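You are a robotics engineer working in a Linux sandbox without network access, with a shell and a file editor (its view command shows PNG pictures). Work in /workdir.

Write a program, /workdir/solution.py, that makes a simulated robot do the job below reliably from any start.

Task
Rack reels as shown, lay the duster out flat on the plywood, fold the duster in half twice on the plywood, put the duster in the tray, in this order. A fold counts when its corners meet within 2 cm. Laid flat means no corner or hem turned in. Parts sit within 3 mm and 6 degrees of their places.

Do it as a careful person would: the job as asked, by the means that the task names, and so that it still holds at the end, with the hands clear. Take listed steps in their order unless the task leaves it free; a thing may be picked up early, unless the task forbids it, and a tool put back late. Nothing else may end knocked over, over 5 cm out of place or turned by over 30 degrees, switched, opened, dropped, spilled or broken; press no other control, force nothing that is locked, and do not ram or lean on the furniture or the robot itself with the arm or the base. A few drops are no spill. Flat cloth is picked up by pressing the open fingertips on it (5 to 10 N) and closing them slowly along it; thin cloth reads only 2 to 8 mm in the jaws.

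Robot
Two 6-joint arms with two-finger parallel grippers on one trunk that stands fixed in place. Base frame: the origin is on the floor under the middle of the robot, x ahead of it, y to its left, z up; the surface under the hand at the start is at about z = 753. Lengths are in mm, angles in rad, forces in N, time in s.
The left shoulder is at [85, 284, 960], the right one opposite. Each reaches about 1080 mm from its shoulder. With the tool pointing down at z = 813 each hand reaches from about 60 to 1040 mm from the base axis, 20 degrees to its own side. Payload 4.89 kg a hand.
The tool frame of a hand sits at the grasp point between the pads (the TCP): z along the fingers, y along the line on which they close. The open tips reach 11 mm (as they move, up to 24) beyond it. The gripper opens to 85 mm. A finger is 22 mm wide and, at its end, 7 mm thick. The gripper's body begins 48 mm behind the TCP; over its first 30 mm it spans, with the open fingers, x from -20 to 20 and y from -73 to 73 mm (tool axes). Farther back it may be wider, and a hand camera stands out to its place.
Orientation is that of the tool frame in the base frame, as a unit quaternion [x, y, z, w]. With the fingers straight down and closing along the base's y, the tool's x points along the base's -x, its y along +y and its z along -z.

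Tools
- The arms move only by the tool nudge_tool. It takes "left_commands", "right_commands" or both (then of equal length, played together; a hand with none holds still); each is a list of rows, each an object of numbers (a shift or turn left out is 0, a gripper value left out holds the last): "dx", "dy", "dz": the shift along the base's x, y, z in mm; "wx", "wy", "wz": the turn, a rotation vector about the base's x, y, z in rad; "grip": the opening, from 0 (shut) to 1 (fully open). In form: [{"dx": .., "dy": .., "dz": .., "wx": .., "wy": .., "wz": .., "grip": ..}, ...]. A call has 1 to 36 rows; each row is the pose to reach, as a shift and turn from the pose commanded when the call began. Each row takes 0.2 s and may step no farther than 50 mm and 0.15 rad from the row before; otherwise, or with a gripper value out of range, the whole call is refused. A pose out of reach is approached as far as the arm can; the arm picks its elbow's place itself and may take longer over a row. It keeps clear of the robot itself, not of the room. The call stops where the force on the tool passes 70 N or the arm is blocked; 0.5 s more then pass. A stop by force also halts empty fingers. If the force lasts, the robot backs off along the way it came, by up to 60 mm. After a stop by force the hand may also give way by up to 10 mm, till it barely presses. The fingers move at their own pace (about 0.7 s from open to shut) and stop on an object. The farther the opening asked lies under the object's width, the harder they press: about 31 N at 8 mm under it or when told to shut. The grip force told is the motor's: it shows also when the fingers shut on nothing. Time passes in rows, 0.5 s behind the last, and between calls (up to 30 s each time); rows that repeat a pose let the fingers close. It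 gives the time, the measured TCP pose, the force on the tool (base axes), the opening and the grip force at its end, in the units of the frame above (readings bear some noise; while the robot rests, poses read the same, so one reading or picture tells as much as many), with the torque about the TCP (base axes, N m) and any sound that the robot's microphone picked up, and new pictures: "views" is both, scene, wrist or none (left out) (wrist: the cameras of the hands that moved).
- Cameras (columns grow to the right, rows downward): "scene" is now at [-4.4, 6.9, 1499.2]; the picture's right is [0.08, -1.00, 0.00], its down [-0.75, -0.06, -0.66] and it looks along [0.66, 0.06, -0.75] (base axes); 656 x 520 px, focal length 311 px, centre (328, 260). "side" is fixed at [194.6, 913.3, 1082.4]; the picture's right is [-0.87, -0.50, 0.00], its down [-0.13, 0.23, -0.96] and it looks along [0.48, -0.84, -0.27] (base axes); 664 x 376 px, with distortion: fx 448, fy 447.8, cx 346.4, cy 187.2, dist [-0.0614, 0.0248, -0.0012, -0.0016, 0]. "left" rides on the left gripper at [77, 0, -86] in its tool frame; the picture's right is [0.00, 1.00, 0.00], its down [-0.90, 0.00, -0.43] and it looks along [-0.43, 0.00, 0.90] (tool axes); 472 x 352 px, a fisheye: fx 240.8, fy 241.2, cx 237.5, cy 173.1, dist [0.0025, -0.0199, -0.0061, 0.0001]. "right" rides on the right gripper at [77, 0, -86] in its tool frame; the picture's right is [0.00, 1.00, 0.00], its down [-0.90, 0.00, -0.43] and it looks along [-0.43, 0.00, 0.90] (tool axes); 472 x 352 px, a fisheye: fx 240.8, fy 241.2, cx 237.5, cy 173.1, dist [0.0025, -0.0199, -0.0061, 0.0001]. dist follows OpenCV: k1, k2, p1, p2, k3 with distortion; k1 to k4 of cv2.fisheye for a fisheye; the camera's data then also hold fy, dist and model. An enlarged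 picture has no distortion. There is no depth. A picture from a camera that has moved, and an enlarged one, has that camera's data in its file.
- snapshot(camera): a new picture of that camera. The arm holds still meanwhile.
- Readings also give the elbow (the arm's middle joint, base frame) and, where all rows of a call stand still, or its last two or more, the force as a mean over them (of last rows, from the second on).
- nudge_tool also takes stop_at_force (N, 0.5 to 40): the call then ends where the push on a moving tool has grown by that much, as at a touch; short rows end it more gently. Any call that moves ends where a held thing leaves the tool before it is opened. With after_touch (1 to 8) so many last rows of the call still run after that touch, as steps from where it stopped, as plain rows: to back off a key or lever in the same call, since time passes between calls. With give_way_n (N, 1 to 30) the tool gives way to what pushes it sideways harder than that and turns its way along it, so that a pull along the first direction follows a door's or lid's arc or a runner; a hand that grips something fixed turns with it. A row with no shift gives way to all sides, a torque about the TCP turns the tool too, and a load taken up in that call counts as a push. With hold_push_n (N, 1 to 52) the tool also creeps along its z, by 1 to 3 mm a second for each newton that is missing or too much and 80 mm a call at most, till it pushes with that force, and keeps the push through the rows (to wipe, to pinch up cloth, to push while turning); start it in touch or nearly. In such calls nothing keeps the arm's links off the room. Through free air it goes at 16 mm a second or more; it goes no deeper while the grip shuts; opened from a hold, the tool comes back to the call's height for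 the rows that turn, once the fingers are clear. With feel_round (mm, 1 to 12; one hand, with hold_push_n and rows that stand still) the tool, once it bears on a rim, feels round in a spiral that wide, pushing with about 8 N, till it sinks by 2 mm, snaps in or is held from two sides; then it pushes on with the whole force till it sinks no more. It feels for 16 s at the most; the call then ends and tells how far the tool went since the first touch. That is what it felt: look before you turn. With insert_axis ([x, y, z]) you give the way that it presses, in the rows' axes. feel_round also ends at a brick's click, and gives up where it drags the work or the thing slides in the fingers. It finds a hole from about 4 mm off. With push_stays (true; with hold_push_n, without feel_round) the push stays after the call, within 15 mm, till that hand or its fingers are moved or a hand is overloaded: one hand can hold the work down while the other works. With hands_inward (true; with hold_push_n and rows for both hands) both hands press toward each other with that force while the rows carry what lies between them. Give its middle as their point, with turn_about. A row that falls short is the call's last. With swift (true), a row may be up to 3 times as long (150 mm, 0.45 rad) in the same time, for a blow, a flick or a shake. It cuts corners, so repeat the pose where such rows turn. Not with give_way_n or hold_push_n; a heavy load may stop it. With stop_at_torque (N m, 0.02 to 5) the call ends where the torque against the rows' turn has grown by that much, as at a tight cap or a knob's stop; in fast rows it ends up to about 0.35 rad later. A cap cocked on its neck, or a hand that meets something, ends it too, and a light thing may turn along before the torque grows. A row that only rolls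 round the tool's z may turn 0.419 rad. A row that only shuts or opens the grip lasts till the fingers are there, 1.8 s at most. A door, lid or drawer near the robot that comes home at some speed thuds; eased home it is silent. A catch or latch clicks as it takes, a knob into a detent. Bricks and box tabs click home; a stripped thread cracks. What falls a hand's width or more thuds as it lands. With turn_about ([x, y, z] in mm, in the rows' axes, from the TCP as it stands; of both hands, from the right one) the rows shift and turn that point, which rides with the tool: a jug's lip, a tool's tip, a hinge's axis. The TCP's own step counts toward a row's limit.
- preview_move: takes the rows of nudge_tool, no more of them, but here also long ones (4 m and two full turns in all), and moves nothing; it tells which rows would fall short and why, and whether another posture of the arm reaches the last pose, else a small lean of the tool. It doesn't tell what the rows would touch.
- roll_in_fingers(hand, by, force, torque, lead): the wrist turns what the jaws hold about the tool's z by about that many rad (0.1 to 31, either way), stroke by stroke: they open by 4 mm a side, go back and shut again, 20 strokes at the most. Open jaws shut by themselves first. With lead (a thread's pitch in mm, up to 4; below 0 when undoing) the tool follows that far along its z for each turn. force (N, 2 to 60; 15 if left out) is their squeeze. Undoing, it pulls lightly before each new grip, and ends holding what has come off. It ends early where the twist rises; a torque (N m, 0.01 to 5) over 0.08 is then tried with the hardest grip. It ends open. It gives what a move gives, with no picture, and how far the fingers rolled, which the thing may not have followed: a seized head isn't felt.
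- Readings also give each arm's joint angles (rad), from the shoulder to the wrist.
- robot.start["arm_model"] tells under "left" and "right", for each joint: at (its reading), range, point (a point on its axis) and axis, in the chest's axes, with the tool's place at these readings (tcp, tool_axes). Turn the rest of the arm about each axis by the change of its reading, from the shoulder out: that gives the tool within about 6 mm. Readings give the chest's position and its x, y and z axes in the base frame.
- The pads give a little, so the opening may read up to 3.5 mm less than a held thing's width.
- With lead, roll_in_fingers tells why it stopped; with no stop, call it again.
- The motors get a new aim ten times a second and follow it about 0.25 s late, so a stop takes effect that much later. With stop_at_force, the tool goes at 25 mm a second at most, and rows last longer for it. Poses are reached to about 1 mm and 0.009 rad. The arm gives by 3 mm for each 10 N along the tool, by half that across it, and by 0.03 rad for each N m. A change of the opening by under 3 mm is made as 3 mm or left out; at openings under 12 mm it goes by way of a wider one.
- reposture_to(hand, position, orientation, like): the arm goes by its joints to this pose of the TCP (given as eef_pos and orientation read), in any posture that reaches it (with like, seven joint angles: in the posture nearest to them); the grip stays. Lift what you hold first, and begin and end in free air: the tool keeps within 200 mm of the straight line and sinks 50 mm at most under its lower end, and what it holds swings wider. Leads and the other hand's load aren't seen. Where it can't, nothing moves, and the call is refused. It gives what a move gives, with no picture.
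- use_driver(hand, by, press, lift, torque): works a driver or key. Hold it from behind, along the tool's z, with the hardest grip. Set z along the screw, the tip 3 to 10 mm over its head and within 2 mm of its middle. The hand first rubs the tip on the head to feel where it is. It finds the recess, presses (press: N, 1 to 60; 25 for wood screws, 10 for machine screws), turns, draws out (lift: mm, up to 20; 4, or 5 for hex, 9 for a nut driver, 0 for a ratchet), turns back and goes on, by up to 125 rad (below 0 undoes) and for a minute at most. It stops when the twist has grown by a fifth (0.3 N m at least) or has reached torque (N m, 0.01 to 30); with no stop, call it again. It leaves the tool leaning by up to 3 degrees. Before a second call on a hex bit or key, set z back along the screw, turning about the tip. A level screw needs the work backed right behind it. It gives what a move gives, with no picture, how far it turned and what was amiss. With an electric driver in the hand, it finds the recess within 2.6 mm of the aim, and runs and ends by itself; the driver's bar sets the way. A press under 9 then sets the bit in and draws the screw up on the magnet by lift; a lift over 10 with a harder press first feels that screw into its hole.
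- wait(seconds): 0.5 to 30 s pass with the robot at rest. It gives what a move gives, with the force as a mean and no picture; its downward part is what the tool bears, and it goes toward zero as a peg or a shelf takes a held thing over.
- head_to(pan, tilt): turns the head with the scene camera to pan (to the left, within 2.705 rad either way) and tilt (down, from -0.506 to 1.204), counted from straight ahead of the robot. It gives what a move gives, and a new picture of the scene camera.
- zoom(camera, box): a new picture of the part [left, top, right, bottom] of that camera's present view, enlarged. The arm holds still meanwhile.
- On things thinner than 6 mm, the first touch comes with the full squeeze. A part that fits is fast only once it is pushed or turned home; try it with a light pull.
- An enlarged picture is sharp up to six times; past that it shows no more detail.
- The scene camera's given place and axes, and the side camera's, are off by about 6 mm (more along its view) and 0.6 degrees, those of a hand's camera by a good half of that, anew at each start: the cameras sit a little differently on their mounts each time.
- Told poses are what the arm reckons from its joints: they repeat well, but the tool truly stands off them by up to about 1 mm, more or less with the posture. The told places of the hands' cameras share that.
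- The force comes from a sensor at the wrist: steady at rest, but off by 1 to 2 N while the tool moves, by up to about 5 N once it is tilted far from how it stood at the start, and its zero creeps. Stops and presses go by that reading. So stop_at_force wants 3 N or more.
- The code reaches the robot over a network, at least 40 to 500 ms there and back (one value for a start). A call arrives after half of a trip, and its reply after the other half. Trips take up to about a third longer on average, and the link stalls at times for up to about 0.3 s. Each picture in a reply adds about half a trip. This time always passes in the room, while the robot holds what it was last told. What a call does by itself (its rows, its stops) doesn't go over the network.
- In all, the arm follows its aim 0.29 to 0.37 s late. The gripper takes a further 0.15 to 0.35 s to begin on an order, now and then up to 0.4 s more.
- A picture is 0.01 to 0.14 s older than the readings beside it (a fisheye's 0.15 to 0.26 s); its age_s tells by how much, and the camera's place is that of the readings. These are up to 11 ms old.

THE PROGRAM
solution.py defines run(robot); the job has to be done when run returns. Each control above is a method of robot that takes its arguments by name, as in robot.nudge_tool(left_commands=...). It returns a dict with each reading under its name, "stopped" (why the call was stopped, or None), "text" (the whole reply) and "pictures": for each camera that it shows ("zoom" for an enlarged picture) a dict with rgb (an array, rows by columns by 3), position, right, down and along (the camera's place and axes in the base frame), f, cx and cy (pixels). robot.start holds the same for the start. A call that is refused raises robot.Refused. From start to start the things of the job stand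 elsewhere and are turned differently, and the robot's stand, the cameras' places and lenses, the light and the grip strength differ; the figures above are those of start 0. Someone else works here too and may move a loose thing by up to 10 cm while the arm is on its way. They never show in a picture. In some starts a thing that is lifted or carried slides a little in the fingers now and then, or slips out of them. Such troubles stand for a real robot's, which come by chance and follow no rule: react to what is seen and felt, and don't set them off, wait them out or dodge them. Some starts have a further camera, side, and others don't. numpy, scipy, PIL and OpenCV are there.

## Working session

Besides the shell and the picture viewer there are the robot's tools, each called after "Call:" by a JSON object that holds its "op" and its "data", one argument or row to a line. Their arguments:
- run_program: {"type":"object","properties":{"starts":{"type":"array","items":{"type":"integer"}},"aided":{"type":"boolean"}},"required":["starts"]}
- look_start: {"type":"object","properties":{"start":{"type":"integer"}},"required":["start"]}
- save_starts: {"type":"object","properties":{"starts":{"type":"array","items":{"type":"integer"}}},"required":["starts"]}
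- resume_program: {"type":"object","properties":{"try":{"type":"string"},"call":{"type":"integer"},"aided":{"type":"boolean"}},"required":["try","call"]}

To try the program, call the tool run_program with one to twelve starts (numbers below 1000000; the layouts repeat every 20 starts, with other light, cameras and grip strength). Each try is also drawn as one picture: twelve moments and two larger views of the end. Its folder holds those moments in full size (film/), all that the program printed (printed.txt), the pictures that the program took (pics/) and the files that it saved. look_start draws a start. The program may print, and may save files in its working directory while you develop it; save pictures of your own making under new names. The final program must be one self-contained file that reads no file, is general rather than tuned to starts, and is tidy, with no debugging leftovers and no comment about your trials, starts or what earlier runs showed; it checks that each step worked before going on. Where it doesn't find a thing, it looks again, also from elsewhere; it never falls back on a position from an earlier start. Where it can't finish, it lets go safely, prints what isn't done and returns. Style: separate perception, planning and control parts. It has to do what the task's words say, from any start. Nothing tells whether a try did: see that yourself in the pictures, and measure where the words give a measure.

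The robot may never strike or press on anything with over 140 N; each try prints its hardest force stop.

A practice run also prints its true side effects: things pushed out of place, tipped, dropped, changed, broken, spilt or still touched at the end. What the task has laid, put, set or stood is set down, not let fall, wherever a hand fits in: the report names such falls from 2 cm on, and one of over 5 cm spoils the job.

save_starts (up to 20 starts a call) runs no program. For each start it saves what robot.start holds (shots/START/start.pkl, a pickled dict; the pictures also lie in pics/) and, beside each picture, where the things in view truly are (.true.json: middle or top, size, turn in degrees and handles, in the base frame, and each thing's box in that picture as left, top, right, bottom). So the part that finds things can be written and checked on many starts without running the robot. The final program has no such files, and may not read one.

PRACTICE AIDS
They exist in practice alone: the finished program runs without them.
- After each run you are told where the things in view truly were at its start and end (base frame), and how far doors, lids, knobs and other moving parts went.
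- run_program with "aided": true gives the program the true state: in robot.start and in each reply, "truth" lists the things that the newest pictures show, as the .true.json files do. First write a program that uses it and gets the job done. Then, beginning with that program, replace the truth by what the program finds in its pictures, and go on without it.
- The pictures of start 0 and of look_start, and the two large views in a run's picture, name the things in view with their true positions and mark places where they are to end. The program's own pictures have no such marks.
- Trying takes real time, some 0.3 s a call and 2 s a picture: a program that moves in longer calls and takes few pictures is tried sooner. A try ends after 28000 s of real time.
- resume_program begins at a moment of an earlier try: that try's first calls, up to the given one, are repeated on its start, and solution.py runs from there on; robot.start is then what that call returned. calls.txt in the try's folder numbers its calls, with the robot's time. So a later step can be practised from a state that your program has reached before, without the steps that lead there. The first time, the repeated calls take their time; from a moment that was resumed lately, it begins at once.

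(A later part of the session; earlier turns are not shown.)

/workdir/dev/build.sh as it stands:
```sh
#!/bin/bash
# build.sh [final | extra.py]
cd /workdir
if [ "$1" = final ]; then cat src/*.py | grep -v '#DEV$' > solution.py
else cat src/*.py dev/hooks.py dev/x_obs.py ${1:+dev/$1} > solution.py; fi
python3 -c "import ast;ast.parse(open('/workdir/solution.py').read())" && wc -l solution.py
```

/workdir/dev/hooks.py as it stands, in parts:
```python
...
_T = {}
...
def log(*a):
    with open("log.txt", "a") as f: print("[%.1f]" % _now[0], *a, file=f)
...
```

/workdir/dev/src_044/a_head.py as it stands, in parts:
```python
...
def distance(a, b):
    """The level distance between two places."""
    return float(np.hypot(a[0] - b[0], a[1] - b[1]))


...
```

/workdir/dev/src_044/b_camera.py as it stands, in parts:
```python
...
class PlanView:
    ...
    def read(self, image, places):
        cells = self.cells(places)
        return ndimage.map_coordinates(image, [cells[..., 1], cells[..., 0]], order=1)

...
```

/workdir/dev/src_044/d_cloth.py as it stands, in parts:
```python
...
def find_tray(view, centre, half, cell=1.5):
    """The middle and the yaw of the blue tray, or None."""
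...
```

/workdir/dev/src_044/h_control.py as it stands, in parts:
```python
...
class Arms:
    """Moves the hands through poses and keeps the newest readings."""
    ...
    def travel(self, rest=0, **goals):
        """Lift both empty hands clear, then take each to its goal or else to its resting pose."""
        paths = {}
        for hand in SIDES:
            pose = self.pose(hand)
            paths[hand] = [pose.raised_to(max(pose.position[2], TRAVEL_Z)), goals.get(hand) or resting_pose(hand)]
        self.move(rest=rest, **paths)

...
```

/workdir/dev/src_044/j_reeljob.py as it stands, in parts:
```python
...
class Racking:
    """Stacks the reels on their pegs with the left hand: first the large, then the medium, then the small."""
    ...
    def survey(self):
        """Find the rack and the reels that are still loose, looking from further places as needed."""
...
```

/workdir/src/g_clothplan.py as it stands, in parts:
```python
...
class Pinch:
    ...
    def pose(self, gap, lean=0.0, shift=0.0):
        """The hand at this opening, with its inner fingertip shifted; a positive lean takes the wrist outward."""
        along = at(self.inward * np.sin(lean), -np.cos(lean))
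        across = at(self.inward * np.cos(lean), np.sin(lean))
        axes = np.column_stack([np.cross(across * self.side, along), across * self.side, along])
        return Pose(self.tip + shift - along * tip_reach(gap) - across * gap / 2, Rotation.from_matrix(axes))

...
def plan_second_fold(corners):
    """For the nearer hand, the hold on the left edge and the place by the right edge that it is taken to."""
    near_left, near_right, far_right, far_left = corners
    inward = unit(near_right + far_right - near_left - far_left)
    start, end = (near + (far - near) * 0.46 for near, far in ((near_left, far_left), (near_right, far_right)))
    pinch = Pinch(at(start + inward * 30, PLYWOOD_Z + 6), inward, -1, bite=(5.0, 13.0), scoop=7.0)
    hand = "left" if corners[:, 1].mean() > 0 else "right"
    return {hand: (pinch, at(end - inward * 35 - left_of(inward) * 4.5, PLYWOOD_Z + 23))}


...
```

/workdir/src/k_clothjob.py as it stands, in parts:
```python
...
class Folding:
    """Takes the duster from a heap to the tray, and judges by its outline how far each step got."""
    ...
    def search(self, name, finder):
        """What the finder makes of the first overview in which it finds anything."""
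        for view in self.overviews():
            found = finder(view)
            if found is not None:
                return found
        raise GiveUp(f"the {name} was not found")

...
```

```bash
cd /workdir && tail -n 32 runs/045_start69/log.txt | cut -c1-260; tail -n 32 runs/045_start69/moves.txt | cut -c1-220
```

```text
[197.0] pick small green reel [597.2 285.2 774. ] err [-0.8  0.2] yaw 0.00
[205.2] held [-0.1 -0.7 -1.2] [-0.4  0.2] 0.94 err [-1.5  0.2] peg [-0.9  1.7] err [-1.2  1.1]
[209.7] thread [-0.2  0.  -0.3] [0.3, -1.4, 1.2] stopped in row 5 (left hand): the force on the tool changed by as much as was asked; the commanded pose now lies on the row's line, as far along as the tool got
[212.7] seated 0.4 0.82 true -82.0 99.0
[215.2] pick small red reel [541.9 441.7 774. ] err [-1.1  0.7] yaw 0.00
[224.1] held [-0.3  0.6  0.5] [-0.3 -0.2] 0.96 err [-0.9 -0.5] peg [1.1 1.8] err [-0.2  1. ]
[228.5] thread [-0.1 -0.1 -0.2] [-0.3, -1.2, 0.9] stopped in row 5 (left hand): the force on the tool changed by as much as was asked; the commanded pose now lies on the row's line, as far along as the tool got
[231.4] seated 0.4 0.90 true 98.0 99.0
[233.7] survey [770.7 269.4] Rack(middle=array([770.6, 270.7]), axis=-1.4275684260893922, levels=[3, 3, 3]) []
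[246.0] things [643.3 -75.9] [653.3 -59.9] err [-1.7  0.1]
[246.0] TRUE 0 ([[573, -51, 756], [613, -161, 756], [718, -189, 756], [599, 39, 756]], 811.0, 0.34)
[246.0] look 1 area 0.338 sides [133.  209.5 102.  193. ] diag [252.4 209.7] [[601, 38], [537, -78], [716, -187], [746, -90]] False
[248.4] corners [(array([ 715.9, -188.6]), 0.34), (array([598.4,  38.9]), 0.79), (array([747., -86.]), 3.21), (array([ 558.1, -132.4]), 3.32), (array([534.5, -71.2]), 3.4)] [(True, 1.4, 1)]
[255.6] pressed {'left': array([ 0. , -0. ,  0.7]), 'right': array([ 0. , -0. , -0.7])}
[258.4] closed {'left': 4.0, 'right': 5.5}
[264.4] hanging 4.0 5.5 [-0.9, -1.4, -1.2] [0.4, 1.2, 0.3] [  0. 266.   0.]
[276.3] TRUE 0 ([[493, 112, 762], [492, -205, 758], [807, -200, 756], [805, 114, 756]], 762.0, 0.99)
[276.3] look 1 area 1.022 sides [315.3 313.  305.4 310.4] diag [438.1 441.6] [[493, 113], [490, -202], [803, -196], [803, 109]] True
[285.8] pressed {'left': array([ 0. ,  0. , -0.5]), 'right': array([0., 0., 0.])}
[288.6] closed {'left': 4.0, 'right': 5.5}
[299.4] TRUE 1 ([[489, 112, 759], [484, -204, 758], [487, -207, 767], [484, 108, 767]], 770.0, 0.52)
[299.4] look 2 area 0.508 sides [314.7 147.6 314.8 153.4] diag [346.5 351.2] [[487, 110], [487, -205], [634, -204], [641, 111]] True
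[307.4] pressed {'right': array([ 0. , -0. ,  1.8])}
[310.0] closed {'right': 8.0}
[320.7] TRUE 2 ([[478, -187, 771], [485, -199, 756], [486, -203, 762], [476, -200, 765]], 783.0, 0.27)
[320.7] look 3 area 0.251 sides [152.4 156.4 141.7 153.3] diag [211.2 215.7] [[484, -45], [475, -197], [632, -196], [637, -54]] True
[328.1] tray (array([ 584.6, -399.4]), np.float64(0.0)) [6.6 2.6]
[336.5] pressed {'right': array([0. , 0. , 0.8])}
[340.7] closed {'right': 8.0}
[346.3] tray again [-3. -6.] ([[645, -331, 1021], [651, -342, 999], [654, -345, 1010], [648, -339, 1011]], 1021.0, 0.1)
[355.8] TRUE 3 ([[506, -470, 774], [513, -480, 757], [513, -489, 763], [507, -483, 767]], 782.0, 0.27)
[355.8] look 4 area 0.269 sides [160.8 159.6 149.4 152.4] diag [218.2 221.6] [[515, -320], [511, -481], [671, -473], [667, -323]] True
141 [264.4] {'left_commands': 26, 'right_commands': 26} | l [ 410.5   90.6 1076.2] F[-0.9 -1.4 -1.2] gap 4.0 gf 40.0 | r [ 409.6 -180.2 1075.2] F[0.4 1.2 0.3] gap 5.5 gf 5.4 
142 [270.4] {'left_commands': 26, 'right_commands': 26} | l [784.9  90.6 782.3] F[ 0.3 -1.8 -0.3] gap 4.0 gf 39.3 | r [ 784.9 -179.9  783.3] F[0.8 0.8 0.4] gap 5.5 gf 5.4 
143 [272.7] {'left_commands': 8, 'right_commands': 8} | l [784.9 117.9 837.5] F[ 0.   0.  -1.1] gap 28.9 gf 0.1 | r [ 785.3 -208.1  837.2] F[0.4 0.4 0.3] gap 30.4 gf 0.0 
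144 [276.3] {'left_commands': 14, 'right_commands': 14} | l [ 619.5  -44.4 1093.9] F[ 0.1 -0.6 -1. ] gap 85.1 gf 0.0 | r [ 449.9 -479.4 1079.9] F[0.6 0.  0.5] gap 85.1 gf 0.0 
146 [281.1] {'left_commands': 13, 'right_commands': 13} | l [792.5  89.2 895.1] F[-0.2 -0.9 -0.7] gap 38.4 gf 0.1 | r [ 791.8 -177.8  895.8] F[ 0.8 -0.3  0. ] gap 38.4 gf 0.0 
147 [283.6] {'left_commands': 4, 'right_commands': 4} | l [792.9  89.1 793.1] F[-0.1 -0.8 -0.2] gap 38.4 gf 0.0 | r [ 792.7 -175.   792.5] F[ 0.2 -0.6  0.1] gap 38.4 gf 0.0 
148 [285.8] {'left_commands': 7, 'right_commands': 7, 'hold_push_n': 7} | l [792.8  89.5 778.1] F[-0.9  1.1 10. ] gap 38.8 gf 1.4 | r [ 793.  -175.1  778.6] F[ 0.2 -0.6  6.3] gap 38.4 gf 1.2 
149 [288.6] {'left_commands': 10, 'right_commands': 10, 'hold_push_n': 7} | l [777.8  89.4 779.8] F[ 2.7 -0.2  6.6] gap 4.0 gf 40.0 | r [ 778.2 -175.5  779.8] F[2.6 0.1 7.6] gap 5.5 gf 8.0 
150 [292.7] {'left_commands': 16, 'right_commands': 16} | l [506.9  84.  783.1] F[1.  0.6 1.8] gap 4.0 gf 39.9 | r [ 504.7 -184.4  784.5] F[0.5 1.5 1.1] gap 5.1 gf 7.0 
151 [294.2] {'left_commands': 1, 'right_commands': 1} | l [506.6  84.1 784.1] F[1.2 0.4 3.2] gap 25.3 gf 0.0 | r [ 504.3 -184.2  785.2] F[1.  1.8 2.5] gap 26.4 gf 0.1 
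152 [295.4] {'left_commands': 2, 'right_commands': 2} | l [465.2  83.7 817.9] F[1.1 0.7 1.5] gap 24.9 gf 0.1 | r [ 462.3 -184.   818.9] F[ 1.   1.2 -0.5] gap 26.4 gf 0.0 
153 [299.4] {'left_commands': 16, 'right_commands': 16} | l [ 533.8  -47.2 1094. ] F[ 0.  -0.4 -0.9] gap 85.1 gf 0.0 | r [ 450.4 -480.  1080. ] F[ 0.3  0.1 -0.1] gap 84.7 gf 0.0 
155 [303.6] {'left_commands': 14, 'right_commands': 14} | l [ 449.5  480.1 1080.3] F[-0.9 -0.7 -1. ] gap 85.1 gf 0.0 | r [558.2 103.8 895.3] F[ 0.6 -1.4 -0.3] gap 38.4 gf 0.1 
156 [305.2] {'right_commands': 4} | r [558.9 103.9 792.1] F[ 0.8 -0.5  0.3] gap 38.4 gf 0.1 
157 [307.4] {'right_commands': 7, 'hold_push_n': 7} | r [558.8 101.4 779.5] F[-0.3 -1.   4.8] gap 38.4 gf 0.0 
158 [310.0] {'right_commands': 9, 'hold_push_n': 7} | r [559.4  98.4 778.5] F[1.1 0.8 5.6] gap 8.0 gf 36.6 
159 [314.0] {'right_commands': 16} | r [ 548.6 -182.7  795.7] F[0.1 1.1 1. ] gap 6.5 gf 30.8 
160 [315.4] {'right_commands': 1} | r [ 548.7 -182.6  795.7] F[-0.4  1.   0.3] gap 27.6 gf 0.1 
161 [316.5] {'right_commands': 2} | r [ 547.3 -224.7  830. ] F[ 0.2  0.9 -0.6] gap 27.6 gf 0.1 
162 [320.7] {'left_commands': 17, 'right_commands': 17} | l [ 530.5 -125.4 1093.4] F[-0.1 -1.  -0.3] gap 85.1 gf 0.1 | r [ 449.8 -480.1 1080.7] F[ 0.5 -0.5  0.2] gap 85.1 gf 0.0 
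164 [324.8] {'left_commands': 14, 'right_commands': 14} | l [ 449.2  479.7 1080.1] F[ 0.9 -0.9 -0.5] gap 85.1 gf 0.0 | r [ 450.1 -479.7 1079.6] F[ 0.4 -0.5  0.1] gap 85.1 gf 0.2 
166 [328.1] {'left_commands': 6, 'right_commands': 6} | l [ 450.7  480.8 1079.9] F[-0.2 -0.6 -0.2] gap 85.1 gf 0.1 | r [ 526.6 -399.1 1064. ] F[ 0.8 -1.   0.9] gap 85.1 gf 0.0 
168 [330.6] {'left_commands': 8, 'right_commands': 8} | l [ 450.2  479.7 1079.9] F[-0.7 -0.8 -0.2] gap 85.1 gf 0.1 | r [ 480.8 -191.9  895.1] F[ 0.5 -0.1 -0.5] gap 53.2 gf 0.0 
169 [332.2] {'right_commands': 4} | r [ 481.7 -191.6  793.8] F[0.6 1.3 0.4] gap 53.2 gf 0.0 
170 [334.4] {'right_commands': 7, 'hold_push_n': 7} | r [ 484.5 -189.   780.8] F[-1.8  1.   4.4] gap 53.6 gf 0.2 
171 [336.5] {'right_commands': 7, 'hold_push_n': 7} | r [ 484.3 -189.2  780.4] F[-3.4  0.7  9.4] gap 54.0 gf 2.0 
172 [340.7] {'right_commands': 12, 'hold_push_n': 7} | r [ 492.  -182.7  782. ] F[-1.   1.3  6.4] gap 8.0 gf 34.5 
173 [346.3] {'right_commands': 24} | r [ 647.8 -335.4 1019.3] F[ 0.3  0.4 -0.3] gap 7.6 gf 32.8 
175 [350.8] {'right_commands': 18} | r [ 535.5 -448.5  808.6] F[0.7 0.7 0.7] gap 7.6 gf 32.5 
176 [353.2] {'right_commands': 8} | r [ 515.4 -468.8  861.8] F[ 0.8  0.1 -0.4] gap 33.6 gf 0.1 
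177 [355.8] {'left_commands': 9, 'right_commands': 9} | l [ 450.   479.7 1079.9] F[-0.6 -1.5 -0.6] gap 85.1 gf 0.1 | r [ 554.2 -399.2 1093.6] F[ 0.4 -0.2  0.3] gap 85.1 gf 0.0 
179 [357.8] {'left_commands': 4, 'right_commands': 4} | l [ 450.3  480.6 1080. ] F[-0.1  0.3 -0.3] gap 85.1 gf 0.1 | r [ 450.1 -479.9 1079.9] F[0.5 0.3 1. ] gap 85.1 gf 0.1 
```

```bash
cd /workdir && cat > dev/t11.py <<'E'
import glob,re,ast,sys,numpy as np
np.set_printoptions(precision=2,suppress=True,linewidth=200)
R=[]
for run,(gi,gl) in {'044':(32.5,1.5),'045':(35,4.5)}.items():
  for d in sorted(glob.glob(f'runs/{run}_start*')):
    L=open(d+'/log.txt').read().split('\n')
    i=[i for i,l in enumerate(L) if 'look 2 ' in l and l.endswith('True')][-1]; l=L[i]; K=np.array(ast.literal_eval(l[l.index('[['):l.index(']]')+2]))
    sides=np.array(l.split('sides [')[1].split(']')[0].split(),float)
    T=lambda l:np.array(ast.literal_eval(l.split(' ',3)[3])[0])
    C=T([l for l in L[:i] if 'TRUE' in l][-1]); tr=[l for l in L[i:] if 'TRUE' in l]; D=T(tr[0]); E=T(tr[-1]); cl=[l for l in L[i:] if 'closed' in l]
    o=np.argsort(C[:,1]); r=o[:2][np.argsort(C[o[:2],2])]; le=o[2:][np.argsort(C[o[2:],2])]
    b,s,top,third=r[0],r[1],le[0],le[1]
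    gap=float(cl[0].split(':')[1][:-1]); gap2=float(cl[-1].split(':')[1][:-1])
    ce=((E[top]+E[third])-(E[b]+E[s]))[:2]/2; cd=((D[top]+D[third])-(D[b]+D[s]))[:2]/2
    R.append([gi,gl,gap,gap2,sides[3]-sides[1],sides[0],cl[0].split('{')[1][1]=='l',*cd,*ce,(C[s]-C[b])[1],(C[third]-C[top])[1]])
R=np.array(R,float); print('gi gl gap gap2 dw near left | before | after | s flap'); print(R)
def reg(y,cols,names):
    X=np.column_stack([np.ones(len(y))]+[c-c.mean() for c in cols]); b=np.linalg.lstsq(X,y,rcond=None)[0]; r=y-X@b; s=np.sqrt(r@r/(len(y)-X.shape[1]))
    print(names,b,'se',s*np.sqrt(np.diag(np.linalg.inv(X.T@X))),'sd %.2f'%s)
for nm,(x,y) in (('before',(7,8)),('after',(9,10))):
    print(nm)
    Y=R[:,y]-(R[:,0]-33.5); X=R[:,x]+(R[:,1]-4)
    reg(Y,[],'y'); reg(Y,[R[:,2]],'y gap'); reg(Y,[R[:,2],R[:,6],R[:,4]],'y gap left dw'); reg(X,[],'x'); reg(X,[R[:,4]],'x dw'); reg(X,[R[:,4],R[:,2],R[:,6]],'x dw gap left')
print(R.mean(0))
E
python3 dev/t11.py
```

```text
gi gl gap gap2 dw near left | before | after | s flap
[[ 32.5   1.5   6.8   8.1   0.4 309.3   1.   -2.   -8.5   5.   -9.5  -4.   -9. ]
 [ 32.5   1.5   6.8   8.3   5.2 318.5   1.    2.   -0.5   8.   -3.   -7.  -13. ]
 [ 32.5   1.5   7.6   8.4   5.5 316.    1.    0.   -1.    5.5  -0.5  -5.   -5. ]
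 [ 32.5   1.5   6.7   7.9   6.6 316.8   0.   -0.5   0.5   6.5  -1.   -8.  -13. ]
 [ 32.5   1.5   7.6   8.    1.8 310.    0.   -2.    0.    4.   -1.   -4.   -8. ]
 [ 32.5   1.5   7.2   7.9   6.2 317.2   0.   -2.    0.5   2.   -1.   -5.  -10. ]
 [ 32.5   1.5   8.9   8.2   0.1 312.1   0.   -0.5   1.    4.5  -0.5  -2.   -3. ]
 [ 32.5   1.5   8.8   8.4   4.9 314.9   0.   -0.5   3.5  -2.    2.   -4.   -7. ]
 [ 32.5   1.5   7.7   8.4   6.5 315.8   0.   -1.5  -4.    6.   -4.5  -4.  -10. ]
 [ 32.5   1.5   7.2   8.    3.7 311.1   0.   -1.5   0.5   4.5  -0.5  -1.   -8. ]
 [ 35.    4.5   8.4   7.5  -1.  309.    1.   -2.5   1.    2.    3.    2.   -5. ]
 [ 35.    4.5   8.7   7.6   5.8 315.2   1.   -6.5   6.5  -5.5   5.   -3.   -6. ]
 [ 35.    4.5   8.1   8.1   6.8 315.3   1.   -3.    2.    1.    1.   -4.   -7. ]
 [ 35.    4.5   8.4   8.4   1.6 314.3   1.   -4.    3.    0.    2.5  -3.   -8. ]
 [ 35.    4.5   7.1   7.6   8.6 317.2   1.   -6.    6.   -3.    4.   -5.   -9. ]
 [ 35.    4.5   6.5   8.   -1.1 309.4   1.   -4.5   5.    0.    2.5  -6.  -10. ]
 [ 35.    4.5   7.1   7.6   4.  314.8   0.   -5.    0.    2.5   1.   -4.   -8. ]
 [ 35.    4.5   7.6   8.1   9.2 317.3   0.   -6.5   1.   -2.    0.5  -7.  -10. ]
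 [ 35.    4.5   7.3   8.3   6.1 319.2   0.   -3.5   2.    2.    2.   -7.  -11. ]
 [ 35.    4.5   8.    8.    5.8 314.7   0.   -8.5   7.5  -6.5   8.   -3.   -4. ]]
before
y [1.05] se [0.68] sd 3.03
y gap [1.05 1.34] se [0.66 0.92] sd 2.95
y gap left dw [1.05 1.43 0.01 0.23] se [0.68 0.95 1.41 0.24] sd 3.03
x [-3.92] se [0.37] sd 1.66
x dw [-3.92 -0.15] se [0.37 0.12] sd 1.64
x dw gap left [-3.92 -0.12 -0.13  0.69] se [0.38 0.13 0.53 0.79] sd 1.69
after
y [0.25] se [0.66] sd 2.94
y gap [0.25 1.75] se [0.61 0.85] sd 2.71
y gap left dw [ 0.25  1.82 -0.3   0.19] se [0.62 0.88 1.3  0.22] sd 2.79
x [0.72] se [0.7] sd 3.14
x dw [ 0.72 -0.26] se [0.7  0.23] sd 3.12
x dw gap left [ 0.72 -0.32 -2.06 -0.16] se [0.64 0.22 0.91 1.34] sd 2.88
[ 33.75   3.     7.63   8.04   4.34 314.4    0.45  -2.92   1.3    1.73   0.5   -4.2   -8.2 ]
```

```bash
cd /workdir && sed -i 's/end - inward \* 35 - left_of(inward) \* 4.5/end - inward * 33.5 - left_of(inward) * 4.5/' src/g_clothplan.py && grep -n "33.5" src/g_clothplan.py && cat > dev/x_tray.py <<'E'
exec(open('/dev/null').read())
def _dev(robot):
    arms = Arms(robot)
    arms.travel(left=arms.pose("left"))
    r = Racking(arms); r.area = np.array([750.0, 350.0]); r.survey()
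    f = Folding(arms, r.rack)
    f.tray = f.search("tray", lambda view: find_tray(view, [650, 0], 700, 3.0))
    f.board = np.array(_T["plywood_top"]["top"][:2], float); f.place = f.tray[0]; f.spreads = 1
    f.find_things = lambda: None
    try: f.run()
    except (GiveUp, Trouble) as t: log("GiveUp", t)
    C = np.array(_T["duster"]["own_corners"])
    log("RESULT", f.spreads, f.stage, "max %.0f" % max(distance(a, b) for a in C for b in C))
E
sed -i 1d dev/x_tray.py; sed -n '/^_tiles/,/tiles.png/p' dev/x_heap.py >> dev/x_tray.py; dev/build.sh x_tray.py; tail -n 3 runs/045_start63/calls.txt runs/045_start68/calls.txt
```

```text
167:    return {hand: (pinch, at(end - inward * 33.5 - left_of(inward) * 4.5, PLYWOOD_Z + 23))}
1610 solution.py
==> runs/045_start63/calls.txt <==
176 351.6 s nudge_tool
177 351.7 s zoom
178 353.9 s nudge_tool

==> runs/045_start68/calls.txt <==
178 450.9 s nudge_tool
179 451.5 s zoom
180 454.1 s nudge_tool
```

Call:
{"op": "resume_program", "data": {
  "try": "045_start63",
  "call": 178,
  "aided": true
}}

```text
start 63: the program ran to its end; ended at 703 s after 129 calls; force stops 0; side effects: none; picture: runs/046_start63/film.png
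truly, at the start (base frame, mm): reel rack middle [793.0, 405.0, 795.0], turned -85.0 degrees; large red reel middle [680.0, 416.0, 762.0], turned -90.0 degrees; large green reel middle [680.0, 336.0, 762.0], turned -110.0 degrees; large blue reel middle [694.0, 507.0, 762.0], turned -13.0 degrees; medium red reel middle [494.0, 350.0, 762.0], turned -160.0 degrees; medium green reel middle [560.0, 564.0, 762.0], turned 139.0 degrees; medium blue reel middle [588.0, 357.0, 762.0], turned 129.0 degrees; small red reel middle [476.0, 526.0, 762.0], turned -122.0 degrees; small green reel middle [506.0, 456.0, 762.0], turned -148.0 degrees; small blue reel middle [569.0, 488.0, 762.0], turned -174.0 degrees; duster middle [689.0, 13.0, 770.0], its own corners [[655.0, 57.0, 756.0], [635.0, -48.0, 756.0], [732.0, -119.0, 757.0], [728.0, 149.0, 757.0]], 37% lying open; plywood top [655.0, 40.0, 753.0], turned -90.0 degrees; tray top [569.0, -343.0, 754.0], turned -88.0 degrees; tray middle [569.0, -343.0, 765.0], turned -88.0 degrees
truly, at the end (base frame, mm): reel rack middle [793.0, 405.0, 795.0], turned -85.0 degrees; large red reel middle [786.0, 482.0, 771.0], turned -84.0 degrees; large green reel middle [793.0, 406.0, 771.0], turned -85.0 degrees; large blue reel middle [800.0, 330.0, 771.0], turned 5.0 degrees; medium red reel middle [787.0, 482.0, 795.0], turned -175.0 degrees; medium green reel middle [794.0, 406.0, 795.0], turned -175.0 degrees; medium blue reel middle [800.0, 330.0, 795.0], turned 95.0 degrees; small red reel middle [786.0, 482.0, 819.0], turned -85.0 degrees; small green reel middle [794.0, 406.0, 819.0], turned -175.0 degrees; small blue reel middle [800.0, 331.0, 819.0], turned -175.0 degrees; duster middle [572.0, -342.0, 766.0],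 its own corners [[496.0, -424.0, 771.0], [496.0, -413.0, 777.0], [495.0, -417.0, 763.0], [506.0, -424.0, 765.0]], 26% lying open; plywood top [655.0, 40.0, 753.0], turned -90.0 degrees; tray top [569.0, -343.0, 754.0], turned -88.0 degrees; tray middle [569.0, -343.0, 765.0], turned -88.0 degrees; plug middle [716.0, -445.0, 768.0], turned 67.0 degrees; wire coil middle [778.0, -448.0, 800.0], turned -83.0 degrees
```

Call:
{"op": "resume_program", "data": {
  "try": "045_start68",
  "call": 180,
  "aided": true
}}

```text
start 68: the program ran to its end; ended at 874 s after 132 calls; force stops 0; side effects: none; picture: runs/047_start68/film.png
truly, at the start (base frame, mm): reel rack middle [699.0, 345.0, 795.0], turned 69.0 degrees; large red reel middle [485.0, 346.0, 762.0], turned 70.0 degrees; large green reel middle [544.0, 249.0, 762.0], turned -93.0 degrees; large blue reel middle [568.0, 444.0, 762.0], turned -81.0 degrees; medium red reel middle [472.0, 254.0, 762.0], turned -87.0 degrees; medium green reel middle [472.0, 451.0, 762.0], turned -14.0 degrees; medium blue reel middle [360.0, 450.0, 762.0], turned -10.0 degrees; small red reel middle [375.0, 268.0, 762.0], turned -126.0 degrees; small green reel middle [412.0, 345.0, 762.0], turned -106.0 degrees; small blue reel middle [353.0, 378.0, 762.0], turned -166.0 degrees; duster middle [558.0, -7.0, 771.0], its own corners [[507.0, 24.0, 756.0], [526.0, -88.0, 761.0], [656.0, -113.0, 757.0], [571.0, 138.0, 757.0]], 38% lying open; plywood top [555.0, -10.0, 753.0], turned -90.0 degrees; tray top [471.0, -384.0, 754.0], turned -89.0 degrees; shard middle [708.0, -376.0, 757.0], turned 147.0 degrees; tray middle [471.0, -384.0, 765.0], turned -89.0 degrees; shard middle [683.0, -416.0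, 754.0], turned 168.0 degrees
truly, at the end (base frame, mm): reel rack middle [699.0, 345.0, 795.0], turned 69.0 degrees; large red reel middle [672.0, 274.0, 771.0], turned 69.0 degrees; large green reel middle [699.0, 345.0, 771.0], turned -112.0 degrees; large blue reel middle [726.0, 415.0, 771.0], turned -111.0 degrees; medium red reel middle [672.0, 274.0, 795.0], turned -111.0 degrees; medium green reel middle [700.0, 344.0, 795.0], turned -21.0 degrees; medium blue reel middle [726.0, 415.0, 795.0], turned -21.0 degrees; small red reel middle [672.0, 274.0, 819.0], turned -111.0 degrees; small green reel middle [699.0, 344.0, 819.0], turned -111.0 degrees; small blue reel middle [726.0, 415.0, 819.0], turned 159.0 degrees; duster middle [462.0, -378.0, 766.0], its own corners [[386.0, -452.0, 759.0], [392.0, -463.0, 762.0], [392.0, -465.0, 767.0], [390.0, -450.0, 781.0]], 26% lying open; plywood top [555.0, -10.0, 753.0], turned -90.0 degrees; tray top [471.0, -384.0, 754.0], turned -89.0 degrees; tray middle [471.0, -384.0, 765.0], turned -89.0 degrees; plug middle [616.0, -495.0, 768.0], turned 67.0 degrees; wire coil middle [678.0, -498.0, 800.0], turned -83.0 degrees
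```

```bash
cd /workdir; for d in runs/046_start63 runs/047_start68; do grep -E "TRUE|TROUBLE|RESULT|closed|GiveUp" $d/log.txt | cut -c1-170; echo; done
```

```text
[379.4] closed {'right': 13.9}
[402.4] TRUE 0 ([[707, -122, 763], [696, 2, 756], [695, -31, 756], [709, -133, 759]], 793.0, 0.24)
[420.4] closed {'right': 6.8}
[440.9] TRUE 0 ([[669, 53, 756], [600, 68, 757], [611, 67, 756], [693, 49, 756]], 793.0, 0.28)
[457.5] closed {'left': 6.8}
[474.0] TRUE 0 ([[536, 57, 765], [798, 174, 778], [791, 157, 773], [532, 39, 764]], 792.0, 0.36)
[494.9] closed {'right': 6.0}
[515.6] TRUE 0 ([[722, 63, 784], [616, 173, 762], [599, 154, 760], [666, -42, 768]], 795.0, 0.32)
[537.0] closed {'left': 6.5, 'right': 6.0}
[561.1] TRUE 0 ([[701, -42, 756], [817, 195, 760], [528, 78, 760], [645, -82, 761]], 780.0, 0.74)
[577.5] closed {'left': 4.3, 'right': 5.2}
[595.5] TRUE 0 ([[761, 175, 756], [450, 174, 756], [450, -139, 761], [763, -143, 765]], 765.0, 0.99)
[609.8] closed {'left': 6.5, 'right': 4.3}
[627.9] TRUE 0 ([[806, 175, 756], [490, 189, 756], [482, -129, 759], [796, -133, 764]], 764.0, 0.99)
[642.1] closed {'left': 4.3, 'right': 5.5}
[653.6] TRUE 1 ([[480, 182, 765], [484, 189, 756], [473, -128, 758], [479, -128, 763]], 776.0, 0.51)
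[662.5] closed {'left': 9.2}
[671.5] TRUE 2 ([[467, -133, 764], [467, -123, 772], [474, -124, 757], [481, -125, 762]], 798.0, 0.28)
[688.1] closed {'right': 7.2}
[703.1] TRUE 3 ([[496, -424, 771], [496, -413, 777], [495, -417, 763], [506, -424, 765]], 793.0, 0.26)
[703.1] RESULT 8 4 max 15

[487.5] closed {'right': 11.2}
[513.0] TRUE 0 ([[631, -181, 756], [542, -24, 762], [590, -76, 756], [597, -107, 759]], 800.0, 0.27)
[535.7] closed {'right': 7.5}
[559.2] TRUE 0 ([[536, -90, 756], [546, 46, 756], [549, -30, 760], [567, -44, 756]], 807.0, 0.27)
[582.0] closed {'left': 8.1}
[603.7] TRUE 0 ([[477, -51, 756], [628, 105, 756], [574, 58, 756], [568, 60, 756]], 801.0, 0.33)
[627.9] closed {'right': 4.7}
[648.0] TRUE 0 ([[703, -115, 767], [498, 113, 782], [474, 16, 757], [564, -57, 756]], 801.0, 0.33)
[668.6] closed {'left': 8.1, 'right': 7.3}
[696.0] TRUE 0 ([[758, -161, 774], [605, 88, 761], [668, 136, 756], [492, -17, 756]], 787.0, 0.64)
[715.5] closed {'left': 6.5, 'right': 6.5}
[736.2] TRUE 0 ([[354, -163, 763], [666, -167, 760], [666, 150, 756], [352, 147, 756]], 763.0, 1.0)
[754.5] closed {'left': 4.4, 'right': 5.7}
[774.1] TRUE 0 ([[429, -165, 763], [743, -167, 758], [745, 147, 756], [430, 151, 756]], 763.0, 1.0)
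[791.4] closed {'left': 6.0, 'right': 4.4}
[803.8] TRUE 1 ([[423, -166, 760], [428, -168, 769], [421, 143, 767], [424, 150, 756]], 775.0, 0.51)
[819.5] closed {'right': 7.5}
[832.0] TRUE 2 ([[424, -162, 756], [427, -165, 761], [420, -173, 766], [419, -160, 777]], 797.0, 0.27)
[855.6] closed {'right': 7.5}
[873.1] TRUE 3 ([[386, -452, 759], [392, -463, 762], [392, -465, 767], [390, -450, 781]], 793.0, 0.26)
[873.1] RESULT 8 4 max 15
```

View /workdir/runs/047_start68/film.png

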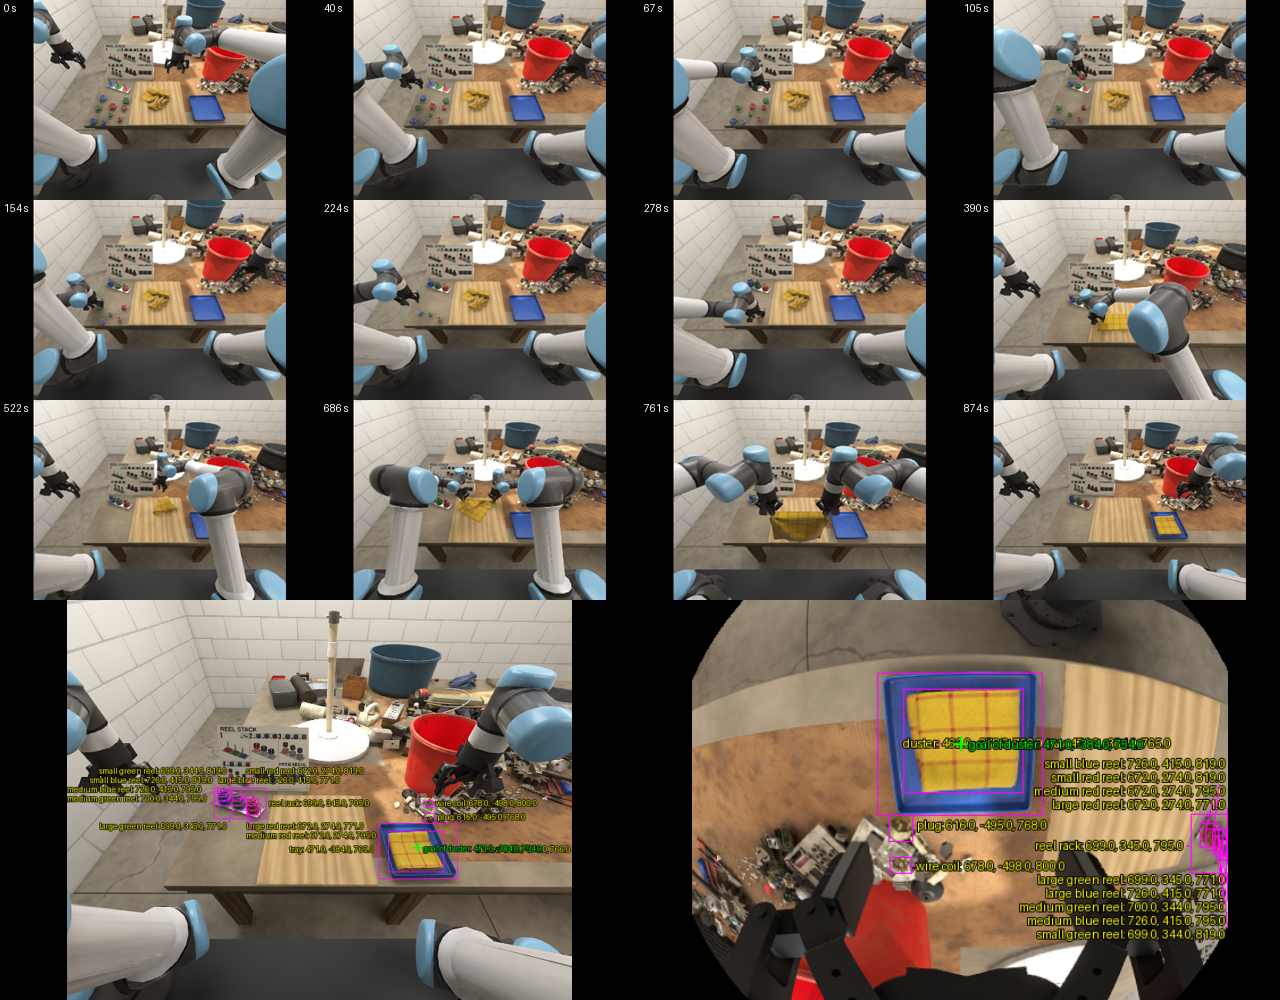

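```bash
cd /workdir && dev/build.sh final && cp solution.py dev/final_v1.py && md5sum solution.py
```

```text
1498 solution.py
28e2f48d3d33132bc312a0e560599ad4  solution.py
```

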